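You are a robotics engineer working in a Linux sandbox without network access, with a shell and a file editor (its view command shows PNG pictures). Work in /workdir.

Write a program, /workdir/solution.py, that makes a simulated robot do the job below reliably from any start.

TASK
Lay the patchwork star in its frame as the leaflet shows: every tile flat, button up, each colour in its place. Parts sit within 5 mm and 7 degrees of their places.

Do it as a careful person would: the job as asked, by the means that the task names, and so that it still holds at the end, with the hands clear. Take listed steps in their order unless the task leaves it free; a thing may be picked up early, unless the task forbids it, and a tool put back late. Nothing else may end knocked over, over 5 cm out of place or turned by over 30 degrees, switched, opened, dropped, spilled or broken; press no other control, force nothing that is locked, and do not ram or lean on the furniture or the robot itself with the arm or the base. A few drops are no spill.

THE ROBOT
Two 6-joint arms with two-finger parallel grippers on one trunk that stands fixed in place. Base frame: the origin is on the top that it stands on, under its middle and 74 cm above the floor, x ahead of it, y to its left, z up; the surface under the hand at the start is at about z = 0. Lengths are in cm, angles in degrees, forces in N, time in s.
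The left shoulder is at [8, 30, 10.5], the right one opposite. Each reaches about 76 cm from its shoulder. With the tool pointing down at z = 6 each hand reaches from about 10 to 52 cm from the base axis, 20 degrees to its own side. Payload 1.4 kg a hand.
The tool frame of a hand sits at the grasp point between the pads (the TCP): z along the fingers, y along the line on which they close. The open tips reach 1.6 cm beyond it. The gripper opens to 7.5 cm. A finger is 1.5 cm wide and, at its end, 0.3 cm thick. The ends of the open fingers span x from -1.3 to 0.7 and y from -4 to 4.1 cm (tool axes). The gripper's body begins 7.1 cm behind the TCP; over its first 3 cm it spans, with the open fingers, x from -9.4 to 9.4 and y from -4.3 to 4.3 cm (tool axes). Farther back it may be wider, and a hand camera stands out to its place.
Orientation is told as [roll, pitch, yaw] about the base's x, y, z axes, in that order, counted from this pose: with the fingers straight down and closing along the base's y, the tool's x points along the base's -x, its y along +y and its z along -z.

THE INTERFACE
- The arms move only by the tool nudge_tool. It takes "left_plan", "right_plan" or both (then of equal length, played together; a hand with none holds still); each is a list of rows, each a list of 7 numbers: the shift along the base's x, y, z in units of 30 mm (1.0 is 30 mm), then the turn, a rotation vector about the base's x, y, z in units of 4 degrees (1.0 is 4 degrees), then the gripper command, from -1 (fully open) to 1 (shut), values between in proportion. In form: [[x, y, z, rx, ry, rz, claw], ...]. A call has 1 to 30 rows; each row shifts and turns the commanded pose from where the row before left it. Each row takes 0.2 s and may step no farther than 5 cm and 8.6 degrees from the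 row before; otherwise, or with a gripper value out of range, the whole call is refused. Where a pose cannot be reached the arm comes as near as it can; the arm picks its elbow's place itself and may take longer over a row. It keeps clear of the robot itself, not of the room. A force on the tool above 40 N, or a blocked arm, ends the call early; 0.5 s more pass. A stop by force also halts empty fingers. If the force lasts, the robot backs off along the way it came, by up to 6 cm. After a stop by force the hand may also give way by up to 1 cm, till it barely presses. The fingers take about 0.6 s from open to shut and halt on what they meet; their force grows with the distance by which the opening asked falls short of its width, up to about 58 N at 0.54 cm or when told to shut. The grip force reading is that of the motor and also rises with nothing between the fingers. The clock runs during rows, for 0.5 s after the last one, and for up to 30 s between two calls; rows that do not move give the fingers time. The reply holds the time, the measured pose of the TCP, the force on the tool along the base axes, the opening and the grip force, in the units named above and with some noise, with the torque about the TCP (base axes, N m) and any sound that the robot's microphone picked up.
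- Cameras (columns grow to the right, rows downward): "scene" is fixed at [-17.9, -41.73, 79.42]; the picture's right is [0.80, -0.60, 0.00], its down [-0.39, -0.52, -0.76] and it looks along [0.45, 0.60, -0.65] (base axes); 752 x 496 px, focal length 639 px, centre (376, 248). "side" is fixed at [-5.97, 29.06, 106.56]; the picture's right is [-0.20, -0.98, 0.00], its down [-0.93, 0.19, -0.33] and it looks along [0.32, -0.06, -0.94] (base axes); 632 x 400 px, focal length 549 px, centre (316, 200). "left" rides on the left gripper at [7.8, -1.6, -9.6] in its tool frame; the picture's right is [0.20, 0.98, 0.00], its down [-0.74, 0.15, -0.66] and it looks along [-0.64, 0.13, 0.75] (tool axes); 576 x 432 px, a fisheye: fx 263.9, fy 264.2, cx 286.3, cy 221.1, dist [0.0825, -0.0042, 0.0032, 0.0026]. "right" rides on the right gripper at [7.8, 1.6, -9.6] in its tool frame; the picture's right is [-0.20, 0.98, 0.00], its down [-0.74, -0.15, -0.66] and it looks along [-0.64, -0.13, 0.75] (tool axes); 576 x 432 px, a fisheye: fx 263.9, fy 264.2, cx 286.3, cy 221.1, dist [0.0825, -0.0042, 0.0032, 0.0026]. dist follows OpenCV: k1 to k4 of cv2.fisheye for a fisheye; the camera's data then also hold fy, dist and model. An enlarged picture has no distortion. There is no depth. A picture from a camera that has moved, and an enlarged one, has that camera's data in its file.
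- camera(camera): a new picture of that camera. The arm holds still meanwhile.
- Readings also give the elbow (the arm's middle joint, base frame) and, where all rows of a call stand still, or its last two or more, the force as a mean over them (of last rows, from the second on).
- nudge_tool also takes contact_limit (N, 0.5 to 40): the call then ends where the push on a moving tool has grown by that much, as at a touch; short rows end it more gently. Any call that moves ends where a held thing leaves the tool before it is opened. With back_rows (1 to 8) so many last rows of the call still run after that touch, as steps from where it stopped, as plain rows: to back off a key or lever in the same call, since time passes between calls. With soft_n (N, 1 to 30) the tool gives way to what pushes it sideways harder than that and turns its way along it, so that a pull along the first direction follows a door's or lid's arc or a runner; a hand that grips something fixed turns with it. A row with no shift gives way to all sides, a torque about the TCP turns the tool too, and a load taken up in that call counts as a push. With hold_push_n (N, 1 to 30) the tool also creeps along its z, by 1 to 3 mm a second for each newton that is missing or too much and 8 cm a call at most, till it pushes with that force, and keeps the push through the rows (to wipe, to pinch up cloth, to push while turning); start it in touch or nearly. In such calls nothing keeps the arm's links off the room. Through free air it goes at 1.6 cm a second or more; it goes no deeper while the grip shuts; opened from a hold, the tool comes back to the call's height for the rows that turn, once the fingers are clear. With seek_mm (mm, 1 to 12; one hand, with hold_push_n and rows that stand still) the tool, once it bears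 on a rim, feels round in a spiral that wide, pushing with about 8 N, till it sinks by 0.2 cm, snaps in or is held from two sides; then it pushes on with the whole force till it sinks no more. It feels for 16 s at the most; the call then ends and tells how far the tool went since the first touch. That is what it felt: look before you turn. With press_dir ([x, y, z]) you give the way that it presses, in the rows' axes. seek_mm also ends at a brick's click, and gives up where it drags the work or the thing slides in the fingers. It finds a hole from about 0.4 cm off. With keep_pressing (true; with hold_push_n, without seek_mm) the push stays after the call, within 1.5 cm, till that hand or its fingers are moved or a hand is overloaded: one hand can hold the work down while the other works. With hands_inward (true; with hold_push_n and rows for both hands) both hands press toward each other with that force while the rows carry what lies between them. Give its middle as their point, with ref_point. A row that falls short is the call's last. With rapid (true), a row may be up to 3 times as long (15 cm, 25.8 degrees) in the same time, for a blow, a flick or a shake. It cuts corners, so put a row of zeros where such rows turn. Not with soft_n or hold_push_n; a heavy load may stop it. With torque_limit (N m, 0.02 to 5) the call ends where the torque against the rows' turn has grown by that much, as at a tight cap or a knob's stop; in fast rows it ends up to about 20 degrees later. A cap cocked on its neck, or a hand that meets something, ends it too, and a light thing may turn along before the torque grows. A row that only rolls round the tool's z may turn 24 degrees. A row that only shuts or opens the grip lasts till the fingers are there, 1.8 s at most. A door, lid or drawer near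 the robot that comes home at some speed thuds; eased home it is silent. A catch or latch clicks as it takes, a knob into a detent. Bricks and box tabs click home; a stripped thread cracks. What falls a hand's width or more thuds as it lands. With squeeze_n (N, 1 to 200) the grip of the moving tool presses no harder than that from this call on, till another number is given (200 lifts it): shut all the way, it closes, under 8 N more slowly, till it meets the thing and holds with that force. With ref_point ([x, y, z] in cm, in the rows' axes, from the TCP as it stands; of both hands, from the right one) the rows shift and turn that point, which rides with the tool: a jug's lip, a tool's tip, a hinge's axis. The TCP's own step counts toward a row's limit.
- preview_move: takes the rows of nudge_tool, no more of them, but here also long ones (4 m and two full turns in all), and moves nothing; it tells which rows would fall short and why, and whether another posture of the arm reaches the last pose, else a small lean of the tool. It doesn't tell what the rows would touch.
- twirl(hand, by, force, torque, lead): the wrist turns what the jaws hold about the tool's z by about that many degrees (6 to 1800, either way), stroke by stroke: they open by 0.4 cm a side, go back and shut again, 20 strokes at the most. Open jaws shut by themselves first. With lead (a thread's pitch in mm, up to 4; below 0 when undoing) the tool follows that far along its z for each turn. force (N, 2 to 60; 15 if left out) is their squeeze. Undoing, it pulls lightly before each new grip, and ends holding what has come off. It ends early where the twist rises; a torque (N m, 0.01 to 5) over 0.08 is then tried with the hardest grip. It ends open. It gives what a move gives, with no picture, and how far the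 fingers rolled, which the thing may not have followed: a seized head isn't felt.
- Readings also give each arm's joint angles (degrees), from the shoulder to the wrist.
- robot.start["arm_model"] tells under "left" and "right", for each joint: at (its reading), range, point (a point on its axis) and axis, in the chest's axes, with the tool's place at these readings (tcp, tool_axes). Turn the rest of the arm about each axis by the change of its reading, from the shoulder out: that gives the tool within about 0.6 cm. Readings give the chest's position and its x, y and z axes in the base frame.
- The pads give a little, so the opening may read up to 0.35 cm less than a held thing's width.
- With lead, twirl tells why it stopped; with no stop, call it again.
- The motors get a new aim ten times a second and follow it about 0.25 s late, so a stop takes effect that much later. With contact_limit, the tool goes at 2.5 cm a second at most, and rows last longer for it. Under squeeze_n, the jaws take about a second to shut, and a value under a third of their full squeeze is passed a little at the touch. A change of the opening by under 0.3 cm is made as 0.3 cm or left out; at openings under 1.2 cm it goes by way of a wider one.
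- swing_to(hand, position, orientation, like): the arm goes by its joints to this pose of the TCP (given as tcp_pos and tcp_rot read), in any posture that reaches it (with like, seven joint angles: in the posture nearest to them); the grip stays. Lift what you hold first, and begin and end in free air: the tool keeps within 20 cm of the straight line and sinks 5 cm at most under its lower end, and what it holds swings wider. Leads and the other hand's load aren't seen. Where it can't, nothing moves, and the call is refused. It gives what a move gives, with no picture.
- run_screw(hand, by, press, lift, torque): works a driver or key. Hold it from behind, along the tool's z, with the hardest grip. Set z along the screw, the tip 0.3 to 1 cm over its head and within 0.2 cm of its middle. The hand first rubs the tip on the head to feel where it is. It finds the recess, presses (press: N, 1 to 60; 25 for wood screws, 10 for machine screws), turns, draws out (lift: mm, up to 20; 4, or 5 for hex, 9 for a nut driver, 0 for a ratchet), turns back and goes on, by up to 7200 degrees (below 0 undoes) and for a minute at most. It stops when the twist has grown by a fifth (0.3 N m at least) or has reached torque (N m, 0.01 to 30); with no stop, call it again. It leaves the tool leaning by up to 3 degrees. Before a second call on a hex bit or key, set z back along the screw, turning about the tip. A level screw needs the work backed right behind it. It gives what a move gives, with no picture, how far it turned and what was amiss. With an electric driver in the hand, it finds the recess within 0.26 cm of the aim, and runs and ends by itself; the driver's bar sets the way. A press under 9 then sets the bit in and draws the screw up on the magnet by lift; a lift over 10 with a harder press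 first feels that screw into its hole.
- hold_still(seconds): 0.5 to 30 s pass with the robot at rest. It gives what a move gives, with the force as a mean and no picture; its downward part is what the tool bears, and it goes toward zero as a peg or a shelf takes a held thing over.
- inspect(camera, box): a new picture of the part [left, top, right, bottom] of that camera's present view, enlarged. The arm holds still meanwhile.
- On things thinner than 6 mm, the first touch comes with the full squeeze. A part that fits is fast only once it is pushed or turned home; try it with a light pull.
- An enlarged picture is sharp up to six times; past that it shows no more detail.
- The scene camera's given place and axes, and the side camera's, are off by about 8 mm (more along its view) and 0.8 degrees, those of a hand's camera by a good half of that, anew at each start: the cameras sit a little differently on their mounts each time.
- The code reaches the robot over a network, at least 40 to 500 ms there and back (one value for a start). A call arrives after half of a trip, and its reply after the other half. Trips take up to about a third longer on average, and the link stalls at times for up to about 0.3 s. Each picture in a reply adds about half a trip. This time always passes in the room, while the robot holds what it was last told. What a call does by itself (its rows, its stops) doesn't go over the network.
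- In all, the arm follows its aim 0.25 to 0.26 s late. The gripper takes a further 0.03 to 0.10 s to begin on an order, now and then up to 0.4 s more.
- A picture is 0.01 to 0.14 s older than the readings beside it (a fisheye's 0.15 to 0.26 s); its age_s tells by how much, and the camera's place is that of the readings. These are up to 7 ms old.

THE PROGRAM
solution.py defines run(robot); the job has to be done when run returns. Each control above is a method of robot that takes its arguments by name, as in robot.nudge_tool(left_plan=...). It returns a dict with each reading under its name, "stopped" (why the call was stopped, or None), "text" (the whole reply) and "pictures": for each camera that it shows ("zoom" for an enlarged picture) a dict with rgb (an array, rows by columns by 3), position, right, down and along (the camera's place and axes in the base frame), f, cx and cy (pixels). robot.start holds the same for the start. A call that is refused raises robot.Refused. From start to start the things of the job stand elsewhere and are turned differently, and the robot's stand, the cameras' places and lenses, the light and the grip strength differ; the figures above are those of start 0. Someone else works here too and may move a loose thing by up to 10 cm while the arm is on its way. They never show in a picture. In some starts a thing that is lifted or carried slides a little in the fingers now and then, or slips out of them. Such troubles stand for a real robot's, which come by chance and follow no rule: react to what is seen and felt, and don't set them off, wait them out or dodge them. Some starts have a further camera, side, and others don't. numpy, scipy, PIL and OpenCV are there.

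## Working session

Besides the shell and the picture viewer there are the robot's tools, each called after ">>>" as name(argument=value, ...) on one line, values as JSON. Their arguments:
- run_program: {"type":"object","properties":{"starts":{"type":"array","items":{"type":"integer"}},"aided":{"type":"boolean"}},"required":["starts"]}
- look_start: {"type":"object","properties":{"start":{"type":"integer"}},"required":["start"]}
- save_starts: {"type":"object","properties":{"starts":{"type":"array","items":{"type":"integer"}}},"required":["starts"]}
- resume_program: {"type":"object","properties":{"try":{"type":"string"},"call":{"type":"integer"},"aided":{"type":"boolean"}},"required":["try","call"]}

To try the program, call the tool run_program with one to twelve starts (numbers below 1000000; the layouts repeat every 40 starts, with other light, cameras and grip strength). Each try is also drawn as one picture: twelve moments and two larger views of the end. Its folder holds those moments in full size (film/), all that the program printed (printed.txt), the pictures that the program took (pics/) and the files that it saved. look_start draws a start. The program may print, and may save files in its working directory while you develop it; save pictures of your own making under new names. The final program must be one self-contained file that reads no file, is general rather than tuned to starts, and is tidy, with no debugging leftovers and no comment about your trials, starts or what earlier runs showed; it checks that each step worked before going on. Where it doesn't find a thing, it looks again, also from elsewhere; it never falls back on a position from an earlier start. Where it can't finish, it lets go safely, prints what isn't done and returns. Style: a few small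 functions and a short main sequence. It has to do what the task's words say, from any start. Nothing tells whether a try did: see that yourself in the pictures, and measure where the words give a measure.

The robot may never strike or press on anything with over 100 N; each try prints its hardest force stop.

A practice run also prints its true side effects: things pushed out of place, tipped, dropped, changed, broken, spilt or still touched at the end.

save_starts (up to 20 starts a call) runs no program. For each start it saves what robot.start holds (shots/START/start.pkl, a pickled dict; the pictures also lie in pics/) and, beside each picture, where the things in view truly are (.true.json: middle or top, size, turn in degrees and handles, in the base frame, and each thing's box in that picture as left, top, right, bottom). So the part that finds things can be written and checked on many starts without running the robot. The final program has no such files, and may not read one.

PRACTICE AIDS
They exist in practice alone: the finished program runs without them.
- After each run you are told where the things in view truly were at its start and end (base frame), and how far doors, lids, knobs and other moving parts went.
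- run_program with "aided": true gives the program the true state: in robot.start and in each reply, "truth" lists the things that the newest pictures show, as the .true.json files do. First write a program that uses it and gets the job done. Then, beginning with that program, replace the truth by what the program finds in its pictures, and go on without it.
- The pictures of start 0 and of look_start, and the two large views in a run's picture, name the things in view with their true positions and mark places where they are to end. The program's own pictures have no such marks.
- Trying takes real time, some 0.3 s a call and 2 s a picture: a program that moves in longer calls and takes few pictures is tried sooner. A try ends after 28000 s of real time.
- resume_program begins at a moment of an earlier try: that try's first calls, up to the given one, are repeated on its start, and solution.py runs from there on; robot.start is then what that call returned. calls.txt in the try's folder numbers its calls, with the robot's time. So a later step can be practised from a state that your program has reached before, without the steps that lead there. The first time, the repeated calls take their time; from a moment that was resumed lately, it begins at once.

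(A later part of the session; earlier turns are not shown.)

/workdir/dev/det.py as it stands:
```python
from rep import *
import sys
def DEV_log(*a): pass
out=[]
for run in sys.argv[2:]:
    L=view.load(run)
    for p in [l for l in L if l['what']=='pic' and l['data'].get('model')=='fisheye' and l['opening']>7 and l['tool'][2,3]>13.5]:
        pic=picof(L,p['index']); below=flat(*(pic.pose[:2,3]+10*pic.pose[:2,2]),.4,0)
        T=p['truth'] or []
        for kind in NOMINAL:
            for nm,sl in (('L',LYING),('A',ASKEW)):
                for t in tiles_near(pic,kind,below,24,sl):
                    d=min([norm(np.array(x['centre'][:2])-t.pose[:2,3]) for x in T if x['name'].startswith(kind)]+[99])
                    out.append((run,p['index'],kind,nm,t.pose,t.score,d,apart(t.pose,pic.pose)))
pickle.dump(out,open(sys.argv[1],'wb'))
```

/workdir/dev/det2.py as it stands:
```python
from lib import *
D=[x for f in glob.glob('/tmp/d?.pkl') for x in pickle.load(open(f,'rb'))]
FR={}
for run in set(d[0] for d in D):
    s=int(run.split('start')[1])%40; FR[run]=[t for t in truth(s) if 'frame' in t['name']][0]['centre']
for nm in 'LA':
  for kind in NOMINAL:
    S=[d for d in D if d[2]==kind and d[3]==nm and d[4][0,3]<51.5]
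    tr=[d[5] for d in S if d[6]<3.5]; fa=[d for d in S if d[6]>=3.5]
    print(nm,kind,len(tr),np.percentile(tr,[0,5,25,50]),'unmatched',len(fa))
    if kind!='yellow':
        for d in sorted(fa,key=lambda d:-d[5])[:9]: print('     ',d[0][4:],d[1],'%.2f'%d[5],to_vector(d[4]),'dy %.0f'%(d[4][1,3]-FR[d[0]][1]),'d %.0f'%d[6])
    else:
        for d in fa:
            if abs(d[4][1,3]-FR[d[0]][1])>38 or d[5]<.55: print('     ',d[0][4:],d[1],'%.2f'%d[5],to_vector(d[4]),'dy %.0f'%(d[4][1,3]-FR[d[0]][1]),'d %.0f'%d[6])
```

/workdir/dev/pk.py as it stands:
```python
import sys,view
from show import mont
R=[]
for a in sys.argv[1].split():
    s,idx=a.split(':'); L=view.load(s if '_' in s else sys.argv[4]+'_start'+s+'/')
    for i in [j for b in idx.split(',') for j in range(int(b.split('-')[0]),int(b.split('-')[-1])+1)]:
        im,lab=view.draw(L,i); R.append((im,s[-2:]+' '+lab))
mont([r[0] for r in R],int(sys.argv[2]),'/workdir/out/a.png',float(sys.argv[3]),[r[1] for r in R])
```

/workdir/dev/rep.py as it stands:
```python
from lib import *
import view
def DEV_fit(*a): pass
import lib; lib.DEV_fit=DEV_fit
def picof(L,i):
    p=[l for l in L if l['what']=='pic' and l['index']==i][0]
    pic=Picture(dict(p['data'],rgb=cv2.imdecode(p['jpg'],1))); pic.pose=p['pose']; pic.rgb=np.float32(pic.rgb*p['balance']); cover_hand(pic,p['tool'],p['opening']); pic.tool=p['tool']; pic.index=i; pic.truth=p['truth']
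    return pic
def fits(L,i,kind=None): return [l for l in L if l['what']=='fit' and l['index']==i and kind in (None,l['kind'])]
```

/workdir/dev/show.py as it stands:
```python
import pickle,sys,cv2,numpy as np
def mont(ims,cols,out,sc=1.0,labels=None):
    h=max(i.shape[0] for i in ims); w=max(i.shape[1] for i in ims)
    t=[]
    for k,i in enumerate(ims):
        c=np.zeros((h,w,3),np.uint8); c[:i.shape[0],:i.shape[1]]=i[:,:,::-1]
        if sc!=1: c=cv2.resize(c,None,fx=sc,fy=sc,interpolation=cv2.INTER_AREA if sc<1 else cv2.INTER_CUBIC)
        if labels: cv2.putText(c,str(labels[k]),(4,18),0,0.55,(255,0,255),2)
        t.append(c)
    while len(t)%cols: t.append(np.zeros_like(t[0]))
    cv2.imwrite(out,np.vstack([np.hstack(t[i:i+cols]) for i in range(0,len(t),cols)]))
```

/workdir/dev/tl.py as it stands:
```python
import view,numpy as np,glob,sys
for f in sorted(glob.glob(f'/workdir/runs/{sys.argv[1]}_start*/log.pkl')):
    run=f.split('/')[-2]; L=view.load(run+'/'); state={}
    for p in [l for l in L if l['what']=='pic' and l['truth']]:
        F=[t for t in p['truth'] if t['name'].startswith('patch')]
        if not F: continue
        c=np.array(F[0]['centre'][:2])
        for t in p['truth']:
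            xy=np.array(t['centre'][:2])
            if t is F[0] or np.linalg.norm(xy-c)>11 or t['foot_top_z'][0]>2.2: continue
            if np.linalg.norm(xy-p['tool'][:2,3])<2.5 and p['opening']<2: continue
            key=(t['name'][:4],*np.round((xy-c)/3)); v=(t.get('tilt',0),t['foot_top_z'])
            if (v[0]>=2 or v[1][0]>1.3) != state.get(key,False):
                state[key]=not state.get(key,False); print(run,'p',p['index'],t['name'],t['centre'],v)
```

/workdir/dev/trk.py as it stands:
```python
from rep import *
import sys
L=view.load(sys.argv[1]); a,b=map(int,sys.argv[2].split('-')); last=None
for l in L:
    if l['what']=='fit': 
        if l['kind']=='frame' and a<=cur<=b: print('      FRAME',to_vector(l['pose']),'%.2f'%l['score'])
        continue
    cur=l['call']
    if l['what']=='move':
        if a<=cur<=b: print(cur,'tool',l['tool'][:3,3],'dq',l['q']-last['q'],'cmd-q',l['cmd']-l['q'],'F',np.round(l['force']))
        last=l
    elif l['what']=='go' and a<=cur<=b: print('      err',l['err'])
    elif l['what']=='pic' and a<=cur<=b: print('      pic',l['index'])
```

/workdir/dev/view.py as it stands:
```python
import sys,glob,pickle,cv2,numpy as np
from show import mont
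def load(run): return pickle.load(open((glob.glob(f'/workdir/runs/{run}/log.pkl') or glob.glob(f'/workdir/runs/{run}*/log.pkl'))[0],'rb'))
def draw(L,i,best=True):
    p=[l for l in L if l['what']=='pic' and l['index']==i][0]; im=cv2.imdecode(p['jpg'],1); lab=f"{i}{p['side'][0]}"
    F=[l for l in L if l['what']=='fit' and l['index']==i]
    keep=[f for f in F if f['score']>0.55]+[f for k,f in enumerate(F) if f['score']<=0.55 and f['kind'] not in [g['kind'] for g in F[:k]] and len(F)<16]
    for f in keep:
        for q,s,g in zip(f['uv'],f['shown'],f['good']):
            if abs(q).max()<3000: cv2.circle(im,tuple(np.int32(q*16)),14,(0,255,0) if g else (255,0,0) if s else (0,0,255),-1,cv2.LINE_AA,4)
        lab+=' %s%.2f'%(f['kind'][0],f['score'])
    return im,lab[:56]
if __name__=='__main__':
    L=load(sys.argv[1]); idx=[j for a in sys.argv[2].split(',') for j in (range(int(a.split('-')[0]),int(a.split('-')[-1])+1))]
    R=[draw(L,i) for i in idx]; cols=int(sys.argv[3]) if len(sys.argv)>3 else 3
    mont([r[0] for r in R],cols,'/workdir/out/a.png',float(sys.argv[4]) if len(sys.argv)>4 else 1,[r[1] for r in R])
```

```bash
cd /workdir/dev && timeout 200 python tl.py 016; timeout 100 python - <<'E'
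import view,numpy as np
L=view.load('016_start26/')
for p in [l for l in L if l['what']=='pic' and l['index'] in (185,186,187,188,190)]:
    print('p',p['index'], p['tool'][:3,3].round(2))
    for t in p['truth']:
        if t['name'][:3] in ('red','blu','pin','pat'): print('   ',{k:v for k,v in t.items() if k in('name','centre','tilt','foot_top_z','yaw')})
E
timeout 100 python trk.py 016_start26 700-720
```

```text
016_start26 p 187 red point tile [22.8, 9.9, 2.6] (7, [1.2, 4.1])
016_start51 p 173 red point tile [40.1, -0.7, 2.5] (3, [1.2, 3.8])
016_start51 p 175 red point tile [40.2, -0.7, 2.4] (0, [1.2, 3.6])
p 185 [29.33 13.28  8.26]
    {'name': 'patchwork frame', 'centre': [29.4, 12.6, 1.0], 'yaw': -88.0, 'tilt': 0, 'foot_top_z': [0.0, 2.0]}
    {'name': 'pink centre tile', 'centre': [29.5, 13.4, 6.9], 'yaw': -175.0, 'tilt': 5, 'foot_top_z': [5.2, 8.5]}
    {'name': 'red point tile', 'centre': [36.1, 15.0, 2.4], 'yaw': -88.0, 'tilt': 0, 'foot_top_z': [1.2, 3.6]}
    {'name': 'red point tile', 'centre': [26.8, 19.3, 2.4], 'yaw': 2.0, 'tilt': 0, 'foot_top_z': [1.2, 3.6]}
    {'name': 'red point tile', 'centre': [22.8, 10.0, 2.4], 'yaw': 91.0, 'tilt': 0, 'foot_top_z': [1.2, 3.6]}
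    {'name': 'red point tile', 'centre': [32.0, 5.8, 2.4], 'yaw': -178.0, 'tilt': 0, 'foot_top_z': [1.2, 3.6]}
    {'name': 'blue point tile', 'centre': [31.5, 19.4, 2.4], 'yaw': 92.0, 'tilt': 0, 'foot_top_z': [1.2, 3.6]}
    {'name': 'blue point tile', 'centre': [36.4, 10.5, 2.4], 'yaw': 2.0, 'tilt': 0, 'foot_top_z': [1.2, 3.6]}
    {'name': 'blue point tile', 'centre': [22.5, 14.6, 2.4], 'yaw': -178.0, 'tilt': 0, 'foot_top_z': [1.2, 3.6]}
    {'name': 'blue point tile', 'centre': [27.3, 5.7, 2.4], 'yaw': -88.0, 'tilt': 0, 'foot_top_z': [1.2, 3.6]}
p 186 [29.26 12.16  5.61]
    {'name': 'patchwork frame', 'centre': [29.4, 12.6, 1.0], 'yaw': -88.0, 'tilt': 0, 'foot_top_z': [0.0, 2.0]}
    {'name': 'pink centre tile', 'centre': [29.5, 12.3, 4.2], 'yaw': -178.0, 'tilt': 6, 'foot_top_z': [2.5, 6.0]}
    {'name': 'red point tile', 'centre': [36.1, 15.0, 2.4], 'yaw': -88.0, 'tilt': 0, 'foot_top_z': [1.2, 3.6]}
    {'name': 'red point tile', 'centre': [26.8, 19.3, 2.4], 'yaw': 2.0, 'tilt': 0, 'foot_top_z': [1.2, 3.6]}
    {'name': 'red point tile', 'centre': [22.8, 10.0, 2.4], 'yaw': 91.0, 'tilt': 0, 'foot_top_z': [1.2, 3.6]}
    {'name': 'red point tile', 'centre': [32.0, 5.8, 2.4], 'yaw': -178.0, 'tilt': 0, 'foot_top_z': [1.2, 3.6]}
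    {'name': 'blue point tile', 'centre': [31.5, 19.4, 2.4], 'yaw': 92.0, 'tilt': 0, 'foot_top_z': [1.2, 3.6]}
    {'name': 'blue point tile', 'centre': [36.4, 10.5, 2.4], 'yaw': 2.0, 'tilt': 0, 'foot_top_z': [1.2, 3.6]}
    {'name': 'blue point tile', 'centre': [22.5, 14.6, 2.4], 'yaw': -178.0, 'tilt': 0, 'foot_top_z': [1.2, 3.6]}
    {'name': 'blue point tile', 'centre': [27.3, 5.7, 2.4], 'yaw': -88.0, 'tilt': 0, 'foot_top_z': [1.2, 3.6]}
p 187 [29.28 12.51  3.95]
    {'name': 'patchwork frame', 'centre': [29.4, 12.6, 1.0], 'yaw': -88.0, 'tilt': 0, 'foot_top_z': [0.0, 2.0]}
    {'name': 'pink centre tile', 'centre': [29.5, 12.7, 2.6], 'yaw': -177.0, 'tilt': 2, 'foot_top_z': [1.2, 4.0]}
    {'name': 'red point tile', 'centre': [36.1, 15.1, 2.4], 'yaw': -88.0, 'tilt': 0, 'foot_top_z': [1.2, 3.6]}
    {'name': 'red point tile', 'centre': [26.8, 19.3, 2.4], 'yaw': 2.0, 'tilt': 0, 'foot_top_z': [1.2, 3.6]}
    {'name': 'red point tile', 'centre': [22.8, 9.9, 2.6], 'yaw': 92.0, 'tilt': 7, 'foot_top_z': [1.2, 4.1]}
    {'name': 'red point tile', 'centre': [32.0, 5.8, 2.4], 'yaw': -178.0, 'tilt': 0, 'foot_top_z': [1.2, 3.6]}
    {'name': 'blue point tile', 'centre': [31.6, 19.5, 2.4], 'yaw': 92.0, 'tilt': 0, 'foot_top_z': [1.2, 3.6]}
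    {'name': 'blue point tile', 'centre': [36.4, 10.5, 2.4], 'yaw': 2.0, 'tilt': 0, 'foot_top_z': [1.2, 3.6]}
    {'name': 'blue point tile', 'centre': [22.5, 14.6, 2.4], 'yaw': -178.0, 'tilt': 0, 'foot_top_z': [1.2, 3.6]}
    {'name': 'blue point tile', 'centre': [27.3, 5.7, 2.4], 'yaw': -88.0, 'tilt': 0, 'foot_top_z': [1.2, 3.6]}
p 188 [29.28 12.51  3.95]
    {'name': 'patchwork frame', 'centre': [29.4, 12.6, 1.0], 'yaw': -88.0, 'tilt': 0, 'foot_top_z': [0.0, 2.0]}
    {'name': 'pink centre tile', 'centre': [29.5, 12.7, 2.6], 'yaw': -177.0, 'tilt': 2, 'foot_top_z': [1.2, 4.0]}
    {'name': 'red point tile', 'centre': [36.1, 15.1, 2.4], 'yaw': -88.0, 'tilt': 0, 'foot_top_z': [1.2, 3.6]}
    {'name': 'red point tile', 'centre': [26.8, 19.3, 2.4], 'yaw': 2.0, 'tilt': 0, 'foot_top_z': [1.2, 3.6]}
    {'name': 'red point tile', 'centre': [22.8, 9.9, 2.6], 'yaw': 92.0, 'tilt': 7, 'foot_top_z': [1.2, 4.1]}
    {'name': 'red point tile', 'centre': [32.0, 5.8, 2.4], 'yaw': -178.0, 'tilt': 0, 'foot_top_z': [1.2, 3.6]}
    {'name': 'blue point tile', 'centre': [31.6, 19.5, 2.4], 'yaw': 92.0, 'tilt': 0, 'foot_top_z': [1.2, 3.6]}
    {'name': 'blue point tile', 'centre': [36.4, 10.5, 2.4], 'yaw': 2.0, 'tilt': 0, 'foot_top_z': [1.2, 3.6]}
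    {'name': 'blue point tile', 'centre': [22.5, 14.6, 2.4], 'yaw': -178.0, 'tilt': 0, 'foot_top_z': [1.2, 3.6]}
    {'name': 'blue point tile', 'centre': [27.3, 5.7, 2.4], 'yaw': -88.0, 'tilt': 0, 'foot_top_z': [1.2, 3.6]}
p 190 [29.49 12.48 14.97]
    {'name': 'patchwork frame', 'centre': [29.4, 12.6, 1.0], 'yaw': -88.0, 'tilt': 0, 'foot_top_z': [0.0, 2.0]}
    {'name': 'pink centre tile', 'centre': [29.5, 12.7, 2.4], 'yaw': -178.0, 'tilt': 0, 'foot_top_z': [1.2, 3.6]}
    {'name': 'red point tile', 'centre': [36.1, 15.1, 2.4], 'yaw': -88.0, 'tilt': 0, 'foot_top_z': [1.2, 3.6]}
    {'name': 'red point tile', 'centre': [26.8, 19.3, 2.4], 'yaw': 2.0, 'tilt': 0, 'foot_top_z': [1.2, 3.6]}
    {'name': 'red point tile', 'centre': [22.8, 9.9, 2.6], 'yaw': 92.0, 'tilt': 7, 'foot_top_z': [1.2, 4.1]}
    {'name': 'red point tile', 'centre': [32.0, 5.8, 2.4], 'yaw': -178.0, 'tilt': 0, 'foot_top_z': [1.2, 3.6]}
    {'name': 'blue point tile', 'centre': [31.6, 19.5, 2.4], 'yaw': 92.0, 'tilt': 0, 'foot_top_z': [1.2, 3.6]}
    {'name': 'blue point tile', 'centre': [36.4, 10.5, 2.4], 'yaw': 2.0, 'tilt': 0, 'foot_top_z': [1.2, 3.6]}
    {'name': 'blue point tile', 'centre': [22.5, 14.6, 2.4], 'yaw': -178.0, 'tilt': 0, 'foot_top_z': [1.2, 3.6]}
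    {'name': 'blue point tile', 'centre': [27.3, 5.7, 2.4], 'yaw': -88.0, 'tilt': 0, 'foot_top_z': [1.2, 3.6]}
700 tool [42.57 40.08  7.67] dq [-0.04 -1.44 -8.46  9.86  0.14  0.04] cmd-q [ 0.18 -1.82 -1.29  0.83 -0.22 -0.02] F [-1. -1. -5.]
      err [-0.01  0.01  0.08  0.14  0.01 -0.  ]
702 tool [29.33 13.28  8.26] dq [-52.23 -19.52  26.42  -6.48  -5.34 -35.6 ] cmd-q [-0.16 -1.5   0.8  -0.96 -1.34 -1.22] F [ 8. -4.  2.]
      pic 184
      pic 185
      FRAME [29.41 12.11  0.1  -0.47 -0.09  1.3 ] 0.88
705 tool [29.22 12.3   6.89] dq [-1.79  3.63 -1.06 -0.35 -0.11 -0.91] cmd-q [-0.21  1.15 -1.37 -0.92 -1.33 -0.74] F [-7.  5. -3.]
      err [ 0.12  0.08 -0.09  0.14 -0.11 -0.02]
706 tool [29.26 12.16  5.61] dq [-0.1   0.87  1.83 -2.7  -0.1   0.1 ] cmd-q [-0.15  0.85  1.16 -0.99 -1.29  0.07] F [2. 0. 3.]
      err [ 0.16 -0.06 -0.07  0.07 -0.04 -0.02]
      pic 186
      FRAME [29.32 12.17  0.04  0.04  0.06  1.32] 0.88
708 tool [28.97 12.41  5.6 ] dq [ 0.03 -0.43  0.68  0.15  0.05 -0.03] cmd-q [-0.26 -1.51  0.74 -0.24 -0.28  0.19] F [ 8. -4.  1.]
709 tool [29.09 12.2   5.6 ] dq [-0.14  0.   -0.11 -0.4  -0.07  0.13] cmd-q [-0.17 -0.17 -1.45 -0.79 -1.31  0.06] F [-2.  4. -4.]
      err [ 0.05 -0.01 -0.03 -0.04 -0.18 -0.04]
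710 tool [29.05 12.31  4.84] dq [ 0.11  0.23  1.48 -1.7   0.   -0.11] cmd-q [ 0.01  1.31  0.42 -0.53 -0.23  0.17] F [1. 0. 3.]
      err [ 0.01  0.1  -0.09 -0.04 -0.18 -0.04]
711 tool [29.49 12.63  4.98] dq [ 0.83  0.11 -0.52  0.28  0.1  -0.83] cmd-q [ 0.62  1.44 -1.63  1.2  -0.26 -1.03] F [-8.  4. -2.]
      err [-0.04 -0.1   0.05 -0.1  -0.37 -0.05]
712 tool [29.06 12.46  4.53] dq [-2.5  -0.21  1.29 -1.14  3.83  3.04] cmd-q [-0.29 -1.44  0.9  -1.42  1.81  0.78] F [ 7. -4.  2.]
713 tool [29.06 12.48  4.49] dq [-0.09  0.07  0.01 -0.01  0.21 -0.01] cmd-q [-0.2   1.11 -0.25 -1.42  1.6  -0.08] F [-3.  4.  1.]
      err [-0.26 -0.03  0.05 -0.21  0.73  0.18]
714 tool [29.28 12.51  3.95] dq [-0.01  0.25  0.85 -1.56  0.56  0.01] cmd-q [-0.43  1.25  1.05 -1.27  1.03  0.15] F [1. 0. 5.]
      err [ 0.06  0.11  0.16 -0.05  0.04  0.14]
      pic 187
      pic 188
      FRAME [29.38 12.26  0.02  0.24 -0.13  1.37] 0.80
717 tool [29.26 12.54  4.  ] dq [ 0.07 -0.09  0.01  0.1  -0.1  -0.07] cmd-q [ 0.04 -0.12 -0.27 -0.11 -0.05  0.11] F [1. 0. 0.]
718 tool [29.26 12.55  4.01] dq [ 0.03 -0.02  0.    0.02 -0.    0.07] cmd-q [ 0.01 -0.1  -0.27 -0.13 -0.04  0.03] F [ 0.  0. -0.]
719 tool [29.51 12.45  8.84] dq [ 0.13 -1.99 -8.69 10.39 -0.03 -0.14] cmd-q [-0.03 -1.74 -0.52  0.55 -0.12  0.17] F [ 1.  0. -5.]
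      err [ 0.25 -0.1   0.23 -0.2  -0.22 -0.  ]
      pic 189
      FRAME [29.32 12.38  0.15  0.13  0.35  1.53] 0.85
```

```bash
cd /workdir/dev && timeout 100 python pk.py "26:186,187,189,190" 2 1.3 016; cat view.py rep.py | head -80
```

```text
import sys,glob,pickle,cv2,numpy as np
from show import mont
def load(run): return pickle.load(open((glob.glob(f'/workdir/runs/{run}/log.pkl') or glob.glob(f'/workdir/runs/{run}*/log.pkl'))[0],'rb'))
def draw(L,i,best=True):
    p=[l for l in L if l['what']=='pic' and l['index']==i][0]; im=cv2.imdecode(p['jpg'],1); lab=f"{i}{p['side'][0]}"
    F=[l for l in L if l['what']=='fit' and l['index']==i]
    keep=[f for f in F if f['score']>0.55]+[f for k,f in enumerate(F) if f['score']<=0.55 and f['kind'] not in [g['kind'] for g in F[:k]] and len(F)<16]
    for f in keep:
        for q,s,g in zip(f['uv'],f['shown'],f['good']):
            if abs(q).max()<3000: cv2.circle(im,tuple(np.int32(q*16)),14,(0,255,0) if g else (255,0,0) if s else (0,0,255),-1,cv2.LINE_AA,4)
        lab+=' %s%.2f'%(f['kind'][0],f['score'])
    return im,lab[:56]
if __name__=='__main__':
    L=load(sys.argv[1]); idx=[j for a in sys.argv[2].split(',') for j in (range(int(a.split('-')[0]),int(a.split('-')[-1])+1))]
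    R=[draw(L,i) for i in idx]; cols=int(sys.argv[3]) if len(sys.argv)>3 else 3
    mont([r[0] for r in R],cols,'/workdir/out/a.png',float(sys.argv[4]) if len(sys.argv)>4 else 1,[r[1] for r in R])
from lib import *
import view
def DEV_fit(*a): pass
import lib; lib.DEV_fit=DEV_fit
def picof(L,i):
    p=[l for l in L if l['what']=='pic' and l['index']==i][0]
    pic=Picture(dict(p['data'],rgb=cv2.imdecode(p['jpg'],1))); pic.pose=p['pose']; pic.rgb=np.float32(pic.rgb*p['balance']); cover_hand(pic,p['tool'],p['opening']); pic.tool=p['tool']; pic.index=i; pic.truth=p['truth']
    return pic
def fits(L,i,kind=None): return [l for l in L if l['what']=='fit' and l['index']==i and kind in (None,l['kind'])]
```

View /workdir/out/a.png

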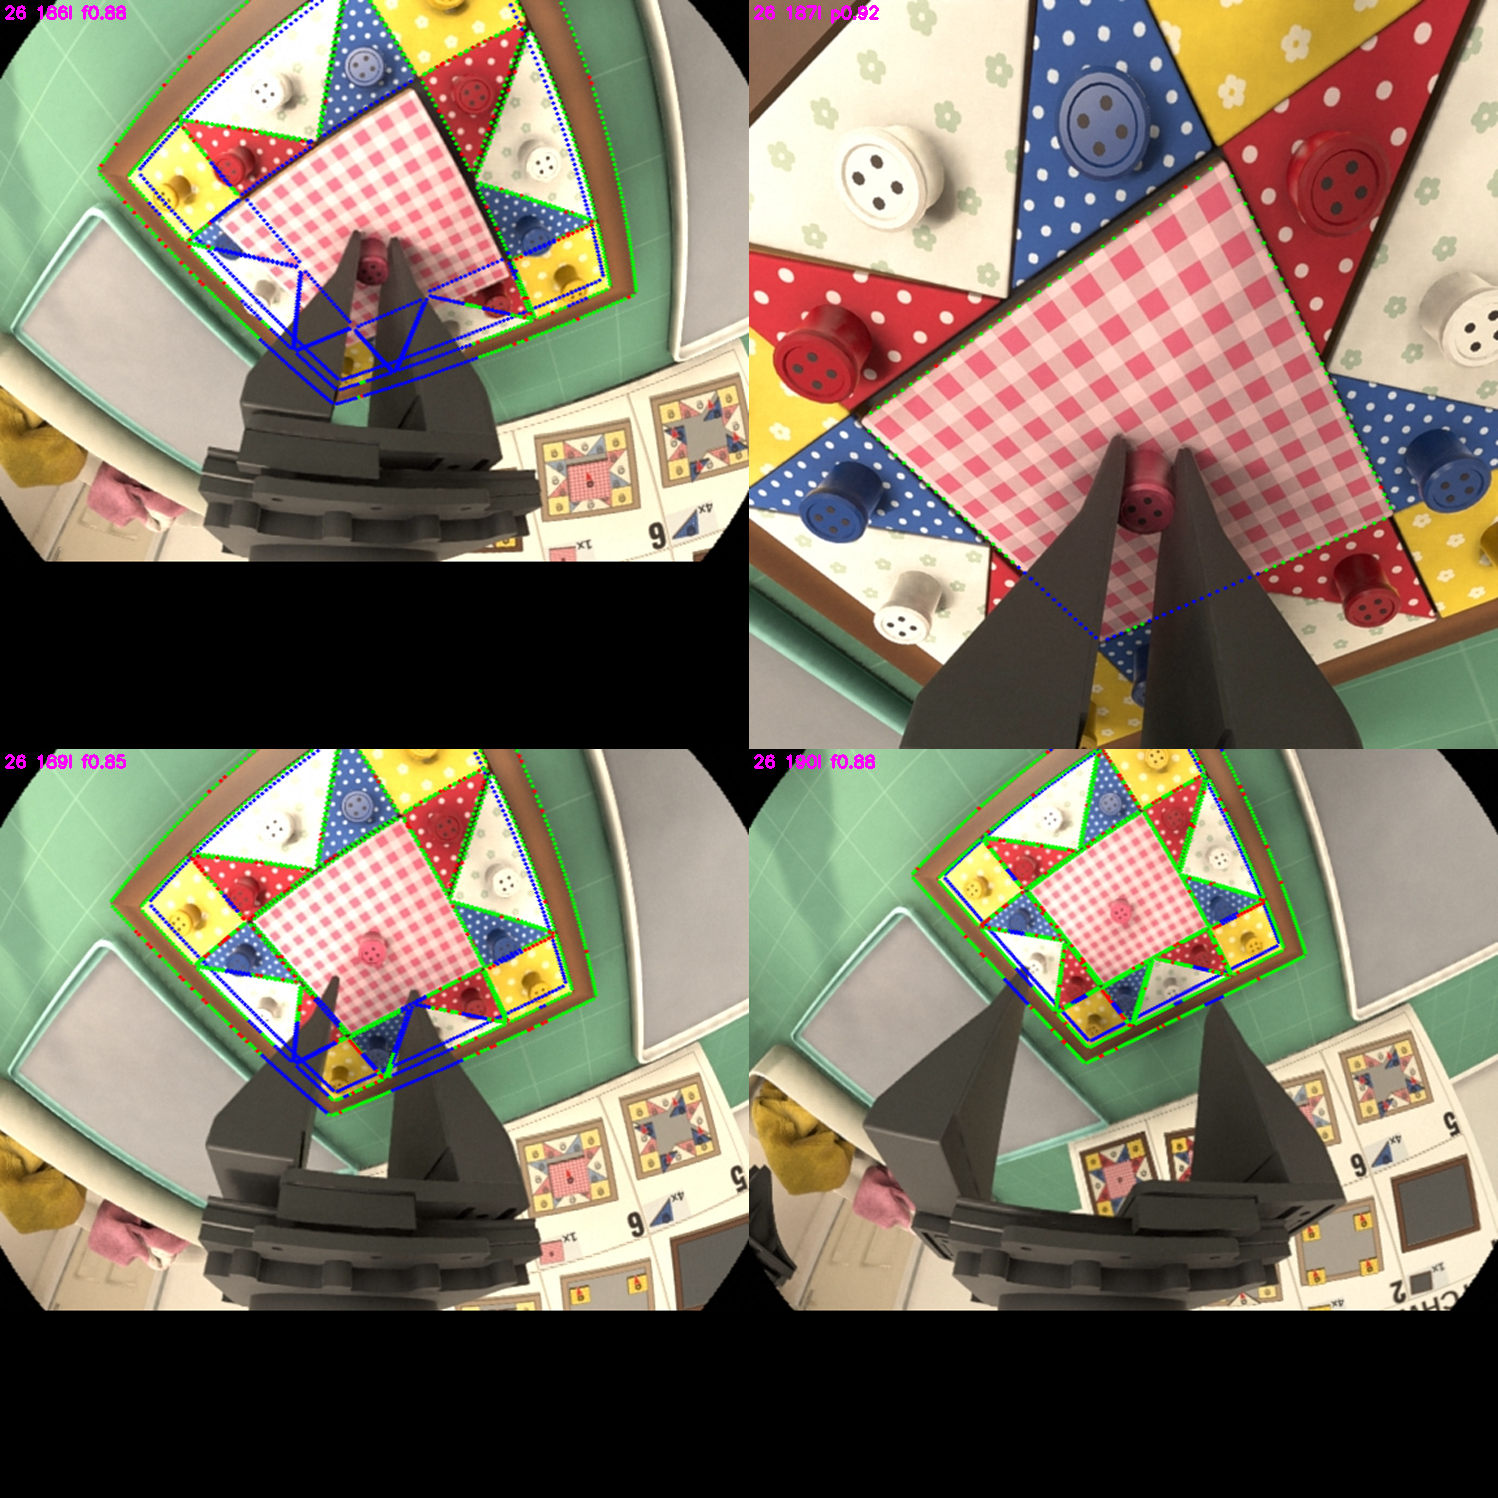

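```bash
cd /workdir/runs && for r in 013_* 016_*; do echo "$r"; grep -n "laid" $r/log.txt | grep -v "p0:" | tail -1 | sed 's/.*w[0-9]:[-0-9.]* r/   r/'; grep "seat ('pink" $r/log.txt | sed 's/.*seat/   /'; done 2>/dev/null
```

```text
013_start11
   r3:-0.03 r1:-0.06 r2:-0.02 r0:-0.04 b3:0.10 b2:-0.11 b1:-0.06 b0:0.05
    ('pink', 0) [0.14 0.12 0.25 0.44 0.34 0.2 ] -0.00 True
013_start2
   r1:-0.11 r2:-0.09 r0:-0.02 r3:-0.10 b3:-0.09 b2:-0.04 b1:-0.03 b0:0.01
    ('pink', 0) [ 0.15  0.14 -0.11  0.02  0.01  0.1 ] -0.00 True
013_start22
81:[176 p47 t258] laid y1:0.21 y3:0.06 y2:-0.08
013_start29
   r0:-0.05 r3:0.02 r2:-0.04 r1:-0.06 b1:-0.08 b3:-0.04 b0:-0.23 b2:0.03
    ('pink', 0) [ 0.01  0.06 -0.1  -0.14  0.2  -0.18] -0.00 True
013_start3
   r2:-0.06 r1:-0.08 r0:-0.07 r3:-0.08 b3:0.06 b2:-0.05 b1:0.03 b0:-0.06
    ('pink', 0) [-0.05  0.13 -0.01 -0.59  0.56  0.17] -0.00 True
013_start34
   r3:0.04 r1:-0.10 r2:-0.02 b1:-0.12 b3:0.03 b0:-0.09 b2:-0.11
    ('pink', 0) [ 0.26 -0.2   0.53 -4.24 -2.51  1.23] -0.00 False
    ('pink', 0) [-0.08 -0.61  0.74 -0.73  0.24  0.52] 0.00 False
    ('pink', 0) [-0.22 -0.54  0.83 -0.68 -0.94 -0.28] 0.00 False
    ('pink', 0) [ 0.57 -0.16  0.89 -2.76 -1.48  1.59] -0.00 False
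    ('pink', 0) [ 0.    0.13 -0.05  0.    0.05 -0.17] -0.00 True
013_start35
   r1:-0.12 r0:-0.10 r2:-0.01 r3:0.03 b3:0.06 b1:0.05 b2:-0.05 b0:-0.24
    ('pink', 0) [ 0.14  0.1  -0.12  0.05  0.07 -0.04] -0.00 True
013_start4
   r3:0.01 r1:-0.07 r2:-0.06 r0:-0.07 b0:-0.11 b3:-0.06 b2:-0.13 b1:-0.06
    ('pink', 0) [ 0.22  0.15 -0.25 -0.6  -1.61 -0.52] -0.00 True
013_start40
2:[5 p2 t9] laid
013_start6
   r1:-0.09 r2:0.04 r0:-0.05 r3:-0.01 b3:-0.00 b1:-0.04 b2:-0.12 b0:-0.14
    ('pink', 0) [ 0.15  0.1  -0.09 -0.    0.33  0.45] -0.00 True
013_start7
106:[3011 p73 t642] laid y1:0.01 y2:-0.03 y3:0.03
013_start9
   r1:-0.08 r0:-0.05 r3:0.00 r2:-0.06 b3:-0.00 b1:-0.07 b2:-0.11 b0:0.17
    ('pink', 0) [-0.    0.08 -0.07  0.17  0.52 -0.08] -0.00 True
016_start19
   r0:-0.05 r3:-0.01 r1:-0.09 r2:0.01 b3:-0.04 b1:-0.08 b2:-0.05 b0:0.02
    ('pink', 0) [ 0.42  0.01  0.3  -0.17 -5.72 -0.01] -0.00 False
    ('pink', 0) [ 0.31 -0.02  0.15  0.31 -1.11  0.56] -0.00 True
016_start21
   r2:-0.00 r1:-0.02 r3:-0.08 r0:-0.08 b3:-0.11 b2:-0.03 b1:-0.02 b0:-0.08
    ('pink', 0) [ 0.05  0.04 -0.1   0.04  0.33 -0.1 ] -0.00 True
016_start23
309:[943 p192 t1542] laid y2:-0.01 y3:0.02 y1:-0.10 y0:-0.03 w2:0.05 w0:-0.00 w1:-0.03
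016_start26
   r3:0.11 r2:-0.04 r1:-0.06 r0:-0.12 b2:-0.10 b3:-0.21 b0:-0.12 b1:-0.14
    ('pink', 0) [0.06 0.13 0.1  0.86 2.15 0.29] -0.00 True
016_start30
   r0:-0.05 r1:-0.11 r2:-0.09 b3:-0.09 b1:-0.08 r3:0.01 b0:0.13 b2:-0.13
    ('pink', 0) [ 0.13  0.1  -0.02 -0.29 -0.28 -0.05] -0.00 True
016_start39
   r2:-0.05 r1:-0.05 r3:0.03 r0:-0.09 b3:0.12 b2:-0.06 b1:0.01 b0:-0.12
    ('pink', 0) [ 0.15  0.16  0.08 -0.15 -0.22  0.29] -0.00 True
016_start47
   r1:-0.08 r3:-0.08 r2:-0.08 r0:-0.07 b3:-0.18 b0:-0.22 b1:-0.07 b2:-0.16
    ('pink', 0) [ 0.13  0.08 -0.04 -0.5   0.25 -0.06] -0.00 True
016_start51
   r1:-0.06 r2:-0.05 r3:-0.03 r0:-0.14 b3:0.05 b2:-0.11 b1:0.01 b0:-0.02
    ('pink', 0) [ 0.39 -0.01  0.44 -2.47 -4.47  2.07] -0.00 False
    ('pink', 0) [ 0.63 -0.1   0.42 -0.55 -5.2   1.1 ] -0.00 False
    ('pink', 0) [-0.06 -0.13 -0.05  0.08 -0.08  0.17] 0.00 True
016_start55
   r2:-0.02 r1:-0.09 r0:-0.07 r3:0.13 b3:0.14 b2:-0.02 b1:-0.16 b0:-0.03
    ('pink', 0) [ 0.16  0.12 -0.05 -0.37 -0.38  0.04] -0.00 True
016_start62
   r2:-0.09 r0:-0.04 r3:-0.06 r1:-0.14 b1:-0.07 b3:-0.06 b2:-0.14 b0:-0.08
    ('pink', 0) [ 0.15  0.06  0.04 -0.38 -0.36 -0.07] -0.00 True
016_start74
   r3:-0.07 r0:-0.20 r2:0.01 r1:-0.12 b1:-0.07 b3:0.02 b0:0.01 b2:-0.07
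    ('pink', 0) [ 0.06 -0.1  -0.14 -0.09  0.06 -0.15] 0.00 True
016_start80
   r3:0.10 r0:-0.05 b3:0.04 b0:-0.19 b2:-0.01 b1:-0.07
    ('pink', 0) [ 0.13  0.15 -0.13  0.02  0.06  0.24] -0.00 True
```

```bash
cd /workdir/runs && grep -h "seat ('\(red\|blue\)" 016_*/log.txt | awk '{print $(NF-1), $NF}' | sort -n | awk '{a[NR]=$1} END{for(i=0;i<=20;i++) printf "%s ", a[int(1+i*(NR-1)/20)]; print NR}'; grep "seat ('\(red\|blue\)', 3\|laid.*r3" 016_start26/log.txt | sed 's/laid.*w[0-9]:[-0-9.]* r/laid r/'; cat ../dev/lib.py
```

```text
-0.28 -0.22 -0.21 -0.19 -0.17 -0.16 -0.15 -0.13 -0.12 -0.10 -0.09 -0.08 -0.07 -0.05 -0.04 -0.01 0.03 0.07 0.09 0.14 0.97 104
[369 p103 t591] seat ('red', 3) [ 0.05  0.07 -0.2  -0.03 -0.04 -0.09] -0.05 True
[373 p104 t597] laid r3:-0.05
[427 p117 t686] laid r3:-0.05 r2:-0.04
[484 p134 t765] laid r3:0.21 r2:-0.13 r1:-0.03
[548 p145 t875] laid r3:0.21 r2:-0.13 r1:-0.01 r0:-0.15
[579 p153 t927] laid r3:0.21 r2:-0.08 r1:-0.08 r0:-0.15 b2:-0.05
[612 p161 t980] seat ('blue', 3) [-0.17 -0.1  -0.12  0.21  0.42 -0.33] 0.12 True
[615 p163 t983] seat ('blue', 3) [ 0.17 -0.13 -0.11  0.24  0.49 -0.01] -0.21 True
[619 p164 t990] laid r3:0.21 r2:-0.10 r1:-0.04 r0:-0.15 b2:-0.05 b3:-0.21
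[649 p173 t1036] laid r3:0.21 r2:-0.14 r1:-0.04 r0:-0.11 b2:-0.05 b3:-0.21 b0:-0.12
[684 p181 t1093] laid r3:0.11 r2:-0.04 r1:-0.06 r0:-0.12 b2:-0.10 b3:-0.21 b0:-0.12 b1:-0.14
[720 p189 t1155] laid r3:0.01 r2:-0.04 r1:-0.06 r0:-0.15 b2:-0.05 b3:-0.21 b0:-0.12 b1:-0.11 p0:-0.00
[723 p190 t1158] laid r3:-0.01 r2:-0.02 r1:-0.13 r0:-0.15 b2:-0.05 b3:-0.21 b0:-0.12 b1:-0.11 p0:-0.00
import sys,glob,pickle,json,time
DEBUG={}
for f in sorted(glob.glob('/workdir/src/[a-y]_*.py')): exec(compile(open(f).read(),f,'exec'))
from show import mont
np.set_printoptions(suppress=True,linewidth=220,precision=2)
def overlay(pic,sc=1,im=None):
    d=DEBUG
    if im is None:
        im=np.uint8(np.clip(pic.rgb*(0.6+0.4*pic.clear[...,None]),0,255)); im=cv2.resize(im,None,fx=sc,fy=sc,interpolation=cv2.INTER_CUBIC)
    for p,q,s,g in zip(d['uv'],d['seen'].uv,d['seen'].shown,d['good']):
        if abs(p).max()>3000: continue
        cv2.circle(im,tuple(np.int32(((p+0.5)*sc-0.5)*16)),16,(0,255,0) if g else (255,0,0) if s else (0,0,255),-1,cv2.LINE_AA,4)
    return im
def truth(s):
    th={}
    for f in glob.glob(f'/workdir/shots/{s}/pics/*.true.json'):
        for t in json.load(open(f))['things']: th[tuple(t['centre'])]=t
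    return list(th.values())
DOWN4=np.diag([-1.,1,-1,1])
def toolof(d,side):
    r=d[side+'_tcp_rot']; return shift(*d[side+'_tcp_pos'])@turn('z',r[2])@turn('y',r[1])@turn('x',r[0])@DOWN4
def mountof(data,d,side):
    p=Picture(data); p.pose=inv(toolof(d,side))@p.pose; p.rgb=60*np.log(np.clip(p.rgb,20,140))
    r=fit(p,'finger',np.eye(4),[.5,.5,.5,.4,.4,.4],1.2,edges=finger_edges(d[side+'_gripper_width']))
    return inv(r.pose)@p.pose
def prep(data,d,side,mount):
    p=Picture(data); t=toolof(d,side); p.pose=t@mount; cover_hand(p,t,d[side+'_gripper_width']); return p
```

```bash
cd /workdir/dev && cp -r ../src ../src_bak5 && rm -f /tmp/d?.pkl && (OMP_NUM_THREADS=1 timeout 560 python det.py /tmp/d1.pkl 016_start62 016_start47 016_start80 016_start51 016_start74 016_start21 & OMP_NUM_THREADS=1 timeout 560 python det.py /tmp/d2.pkl 016_start26 016_start19 016_start30 016_start39 016_start55 & wait); ls -la /tmp/d?.pkl; timeout 15 python det2.py
```

```text
-rw-r--r-- 1 agent agent 181763 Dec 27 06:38 /tmp/d2.pkl
L yellow 43 [0.5  0.55 0.85 0.97] unmatched 45
L white 82 [0.52 0.69 0.91 0.96] unmatched 1
      start39 44 0.31 [ 38.94 -15.96   0.19  -0.26   0.85 169.31] dy -38 d 60
L red 96 [0.49 0.69 0.84 0.88] unmatched 0
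L blue 93 [0.43 0.58 0.8  0.86] unmatched 0
L pink 15 [0.5  0.51 0.91 1.  ] unmatched 2
      start30 8 0.43 [ 19.75 -53.77   1.05   0.22   0.74  -0.59] dy -47 d 76
      start30 4 0.39 [41.06 10.89 -0.01 -4.19 -3.36 -4.34] dy 18 d 10
A yellow 43 [0.5  0.55 0.85 0.99] unmatched 47
      start30 8 0.49 [ 16.21 -59.11  -0.23  17.78  41.45  -9.7 ] dy -52 d 18
      start30 8 0.40 [ 24.9  -59.37   0.27   7.66  12.11  22.99] dy -52 d 19
A white 82 [0.53 0.69 0.91 0.96] unmatched 23
      start19 90 0.85 [ 51.   -15.15  -0.18  33.59  32.18  84.78] dy -7 d 16
      start26 2 0.84 [51.44 19.96 -0.14 34.27 28.36 94.32] dy 7 d 24
      start19 176 0.79 [ 25.26   8.27  -0.18   0.72  59.17 169.41] dy 16 d 11
      start26 190 0.76 [39.5  -1.71 -0.36 51.4  -4.41  6.71] dy -14 d 12
      start39 12 0.76 [ 25.34  36.72  -0.4   -1.04  79.99 157.46] dy 15 d 10
      start26 190 0.71 [ 41.45  26.58  -0.04  -8.47  88.45 145.82] dy 14 d 14
      start19 89 0.70 [ 41.35   7.35  -0.33  -1.11  70.29 161.99] dy 15 d 14
      start30 4 0.69 [ 37.45   6.85  -0.21  -2.03  73.99 159.89] dy 14 d 12
      start30 172 0.69 [ 38.05   6.82  -0.21  -1.73  74.12 159.4 ] dy 14 d 12
A red 95 [0.53 0.72 0.84 0.88] unmatched 0
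A blue 91 [0.44 0.66 0.8  0.86] unmatched 0
A pink 16 [0.36 0.47 0.8  1.  ] unmatched 4
      start30 8 0.49 [ 19.81 -53.53   1.35   0.98   0.09  -0.15] dy -47 d 76
      start30 4 0.41 [40.53 10.58  0.27 -6.68 -6.09 -6.48] dy 18 d 10
      start55 2 0.31 [ 35.79 -14.42   0.82  -2.25 -10.45  12.62] dy -18 d 45
      start39 3 0.28 [ 34.32 -15.45   0.84 -13.65  -3.05  -2.87] dy -38 d 66
```

```bash
cd /workdir/dev; ls -la /tmp/d?.pkl; (OMP_NUM_THREADS=1 timeout 560 python det.py /tmp/d1.pkl 016_start62 016_start47 016_start80 & OMP_NUM_THREADS=1 timeout 560 python det.py /tmp/d3.pkl 016_start51 016_start74 016_start21 & wait); ls -la /tmp/d?.pkl; sed -i 's/if d\[2\]==kind and d\[3\]==nm and/if d[2]==kind and d[4][2,2]>.85 and d[3]==nm and/' det2.py; timeout 15 python det2.py
```

```text
-rw-r--r-- 1 agent agent 181763 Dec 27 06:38 /tmp/d2.pkl
-rw-r--r-- 1 agent agent 170885 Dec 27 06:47 /tmp/d1.pkl
-rw-r--r-- 1 agent agent 181763 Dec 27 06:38 /tmp/d2.pkl
-rw-r--r-- 1 agent agent 182729 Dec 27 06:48 /tmp/d3.pkl
L yellow 132 [0.38 0.54 0.81 0.96] unmatched 152
      start62 37 0.49 [ 45.85 -41.83   0.5   -0.17  -0.58  -2.23] dy -36 d 33
      start47 3 0.49 [34.42 10.52  0.61  0.32 -1.57  4.71] dy -18 d 12
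      start47 125 0.37 [33.55 20.57  0.42  0.43 -0.36 -5.65] dy -8 d 13
      start80 4 0.50 [39.53  3.73  0.43 -0.38 -0.06  1.64] dy -20 d 11
      start74 45 0.51 [ 40.41 -22.61   0.54   0.21  -0.96   4.06] dy -6 d 14
      start21 8 0.51 [ 47.64 -12.9    0.69  -1.25  -2.36   0.75] dy -35 d 18
      start21 30 0.51 [ 45.85 -11.35   0.67   0.63  -0.98  -1.44] dy -34 d 16
      start21 31 0.54 [39.29  3.78  0.38  0.11 -0.04  0.47] dy -19 d 11
      start21 197 0.44 [41.36 29.65  0.64  0.36 -0.82 -1.28] dy 7 d 14
L white 243 [0.46 0.67 0.89 0.95] unmatched 11
      start21 7 0.61 [  40.13   52.1     0.01   -0.4     0.82 -132.89] dy 29 d 9
      start21 192 0.56 [ 44.64  52.15   1.11  -1.25  -0.86 136.87] dy 30 d 25
      start21 54 0.56 [ 40.44  46.85  -0.01  -0.03   0.89 -42.79] dy 24 d 9
      start21 6 0.51 [ 40.55  46.74   0.32  -0.48   0.26 -42.92] dy 24 d 9
      start21 193 0.51 [ 39.84  47.38   0.78   1.42  -0.46 -42.6 ] dy 25 d 19
      start21 193 0.41 [  39.99   52.18    0.64   -0.57   -0.87 -134.68] dy 30 d 24
      start47 10 0.38 [  18.7   -17.85    0.62    0.      0.05 -140.36] dy -46 d 66
      start21 6 0.37 [40.34 51.16  0.32 -0.12  1.51 91.6 ] dy 29 d 9
      start80 45 0.32 [  39.24  -15.55    0.52    1.76   -1.42 -176.01] dy -39 d 60
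L red 278 [0.46 0.61 0.82 0.88] unmatched 4
      start21 19 0.85 [37.08 -7.82  0.19 -2.74  0.39  5.44] dy -30 d 4
      start21 56 0.82 [45.99 -0.67 -0.06 -2.16  2.71 89.17] dy -23 d 4
      start21 19 0.75 [  25.      0.02   -0.03    1.18   -3.41 -173.75] dy -23 d 4
      start21 56 0.59 [37.92 -7.51 -0.09 -1.77  0.67  4.37] dy -30 d 4
L blue 252 [0.41 0.58 0.8  0.86] unmatched 4
      start21 17 0.86 [ 42.2  -14.21   0.64  -0.96  -0.26  94.18] dy -37 d 4
      start21 55 0.82 [30.83 -0.88  0.34 -1.73 -0.33  2.37] dy -23 d 5
      start21 19 0.81 [29.98 -1.25 -0.03 -2.76  0.16 -1.11] dy -24 d 5
      start21 8 0.78 [31.09 -0.54  0.23 -1.73 -0.26  0.2 ] dy -23 d 4
L pink 41 [0.5  0.55 0.89 1.  ] unmatched 7
      start30 8 0.43 [ 19.75 -53.77   1.05   0.22   0.74  -0.59] dy -47 d 76
      start47 7 0.41 [39.52  9.5   0.64  0.16 -1.19  2.26] dy -19 d 46
      start30 4 0.39 [41.06 10.89 -0.01 -4.19 -3.36 -4.34] dy 18 d 10
      start47 3 0.36 [40.71  9.5   0.6  -0.91 -2.08 -0.77] dy -19 d 46
      start80 167 0.35 [30.51 16.96  0.84 -1.31 -2.42  3.66] dy -6 d 35
      start21 57 0.35 [34.27 16.65  0.48  0.23 -0.69 -1.38] dy -6 d 34
      start21 3 0.27 [ 36.19 -15.61   0.52   1.58   0.21  -2.9 ] dy -38 d 66
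A yellow 132 [0.38 0.54 0.81 0.96] unmatched 153
      start30 8 0.40 [ 24.9  -59.37   0.27   7.66  12.11  22.99] dy -52 d 19
      start62 37 0.49 [ 45.84 -41.82   0.52  -0.57  -0.99  -2.17] dy -36 d 33
      start62 170 0.47 [37.54 -0.64  0.93 -5.28 -0.99 -7.52] dy 6 d 14
      start47 3 0.50 [34.57 10.55  0.5   0.63 -3.32  4.13] dy -18 d 12
      start47 125 0.37 [33.54 20.61  0.38  3.44 -0.69 -5.49] dy -8 d 13
      start80 4 0.50 [39.54  3.7   0.41 -0.7   0.09  1.5 ] dy -20 d 11
      start74 45 0.53 [ 40.45 -22.62   0.54   0.98  -2.11   4.33] dy -6 d 14
      start21 16 0.53 [ 45.54 -11.17   0.9   -0.7    3.26  -6.53] dy -34 d 15
      start21 30 0.51 [ 45.83 -11.21   0.69   2.48  -2.04  -0.66] dy -34 d 16
      start21 31 0.54 [39.28  3.81  0.41  0.44 -0.55  0.6 ] dy -19 d 11
      start21 197 0.44 [41.34 29.61  0.7   0.62 -1.37 -1.21] dy 7 d 14
A white 243 [0.46 0.67 0.89 0.95] unmatched 20
      start21 7 0.60 [  40.14   52.1    -0.06   -1.73    2.53 -132.35] dy 30 d 9
      start21 193 0.59 [ 39.48  47.53   1.13   1.46  -0.08 -42.8 ] dy 25 d 19
      start30 6 0.57 [ 48.34  -0.98   0.45  -1.21 -16.14  92.79] dy 6 d 26
      start21 192 0.57 [40.33 50.68 -0.46 -3.39  2.39 90.92] dy 28 d 22
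      start19 175 0.49 [50.72 -2.25  0.16 26.61 23.17 90.34] dy 6 d 15
      start74 47 0.47 [  33.2    -1.37    0.82   14.87   41.61 -157.21] dy 15 d 8
      start30 3 0.47 [  16.14  -22.88    0.31    0.51    5.91 -137.89] dy -16 d 34
      start21 29 0.47 [ 51.07   6.38   0.63   8.55   4.9  -64.27] dy -16 d 37
      start39 12 0.45 [ -1.63   3.39   0.68 -23.32 -37.39 173.3 ] dy -19 d 44
A red 277 [0.48 0.63 0.82 0.87] unmatched 4
      start21 19 0.90 [37.1  -7.9   0.23 -7.    0.64  3.58] dy -31 d 4
      start21 56 0.82 [46.09 -0.62 -0.25 -5.11  4.91 89.15] dy -23 d 4
      start21 19 0.78 [  24.93   -0.17   -0.03   -3.6   -14.86 -175.34] dy -23 d 4
      start21 56 0.55 [37.8  -7.64  0.09 -6.58  4.79  5.44] dy -30 d 4
A blue 249 [0.4  0.64 0.81 0.86] unmatched 4
      start21 55 0.85 [30.89 -0.97  0.35 -4.79 -1.57  0.04] dy -24 d 5
      start21 17 0.84 [ 42.2  -14.25   0.75  -5.87  -0.74  94.17] dy -37 d 4
      start21 19 0.83 [30.05 -1.26 -0.15 -7.84  0.02 -2.37] dy -24 d 5
      start21 8 0.81 [31.15 -0.59  0.2  -5.21 -1.27 -1.5 ] dy -23 d 4
A pink 42 [0.36 0.51 0.88 1.  ] unmatched 9
      start30 8 0.49 [ 19.81 -53.53   1.35   0.98   0.09  -0.15] dy -47 d 76
      start21 57 0.42 [ 34.13 -13.15   0.53   9.17  -0.37  -0.12] dy -36 d 64
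      start47 7 0.42 [39.43  9.54  0.75 -0.   -0.97  2.15] dy -19 d 45
      start30 4 0.41 [40.53 10.58  0.27 -6.68 -6.09 -6.48] dy 18 d 10
      start47 3 0.39 [40.88  9.5   0.44 -2.25 -3.19 -2.56] dy -19 d 46
      start80 167 0.34 [30.84 17.03  0.43 -2.01 -4.49  3.08] dy -6 d 35
      start55 2 0.31 [ 35.79 -14.42   0.82  -2.25 -10.45  12.62] dy -18 d 45
      start39 3 0.28 [ 34.32 -15.45   0.84 -13.65  -3.05  -2.87] dy -38 d 66
      start21 3 0.27 [ 36.18 -15.52   0.58   2.69  -0.28  -2.34] dy -38 d 66
```

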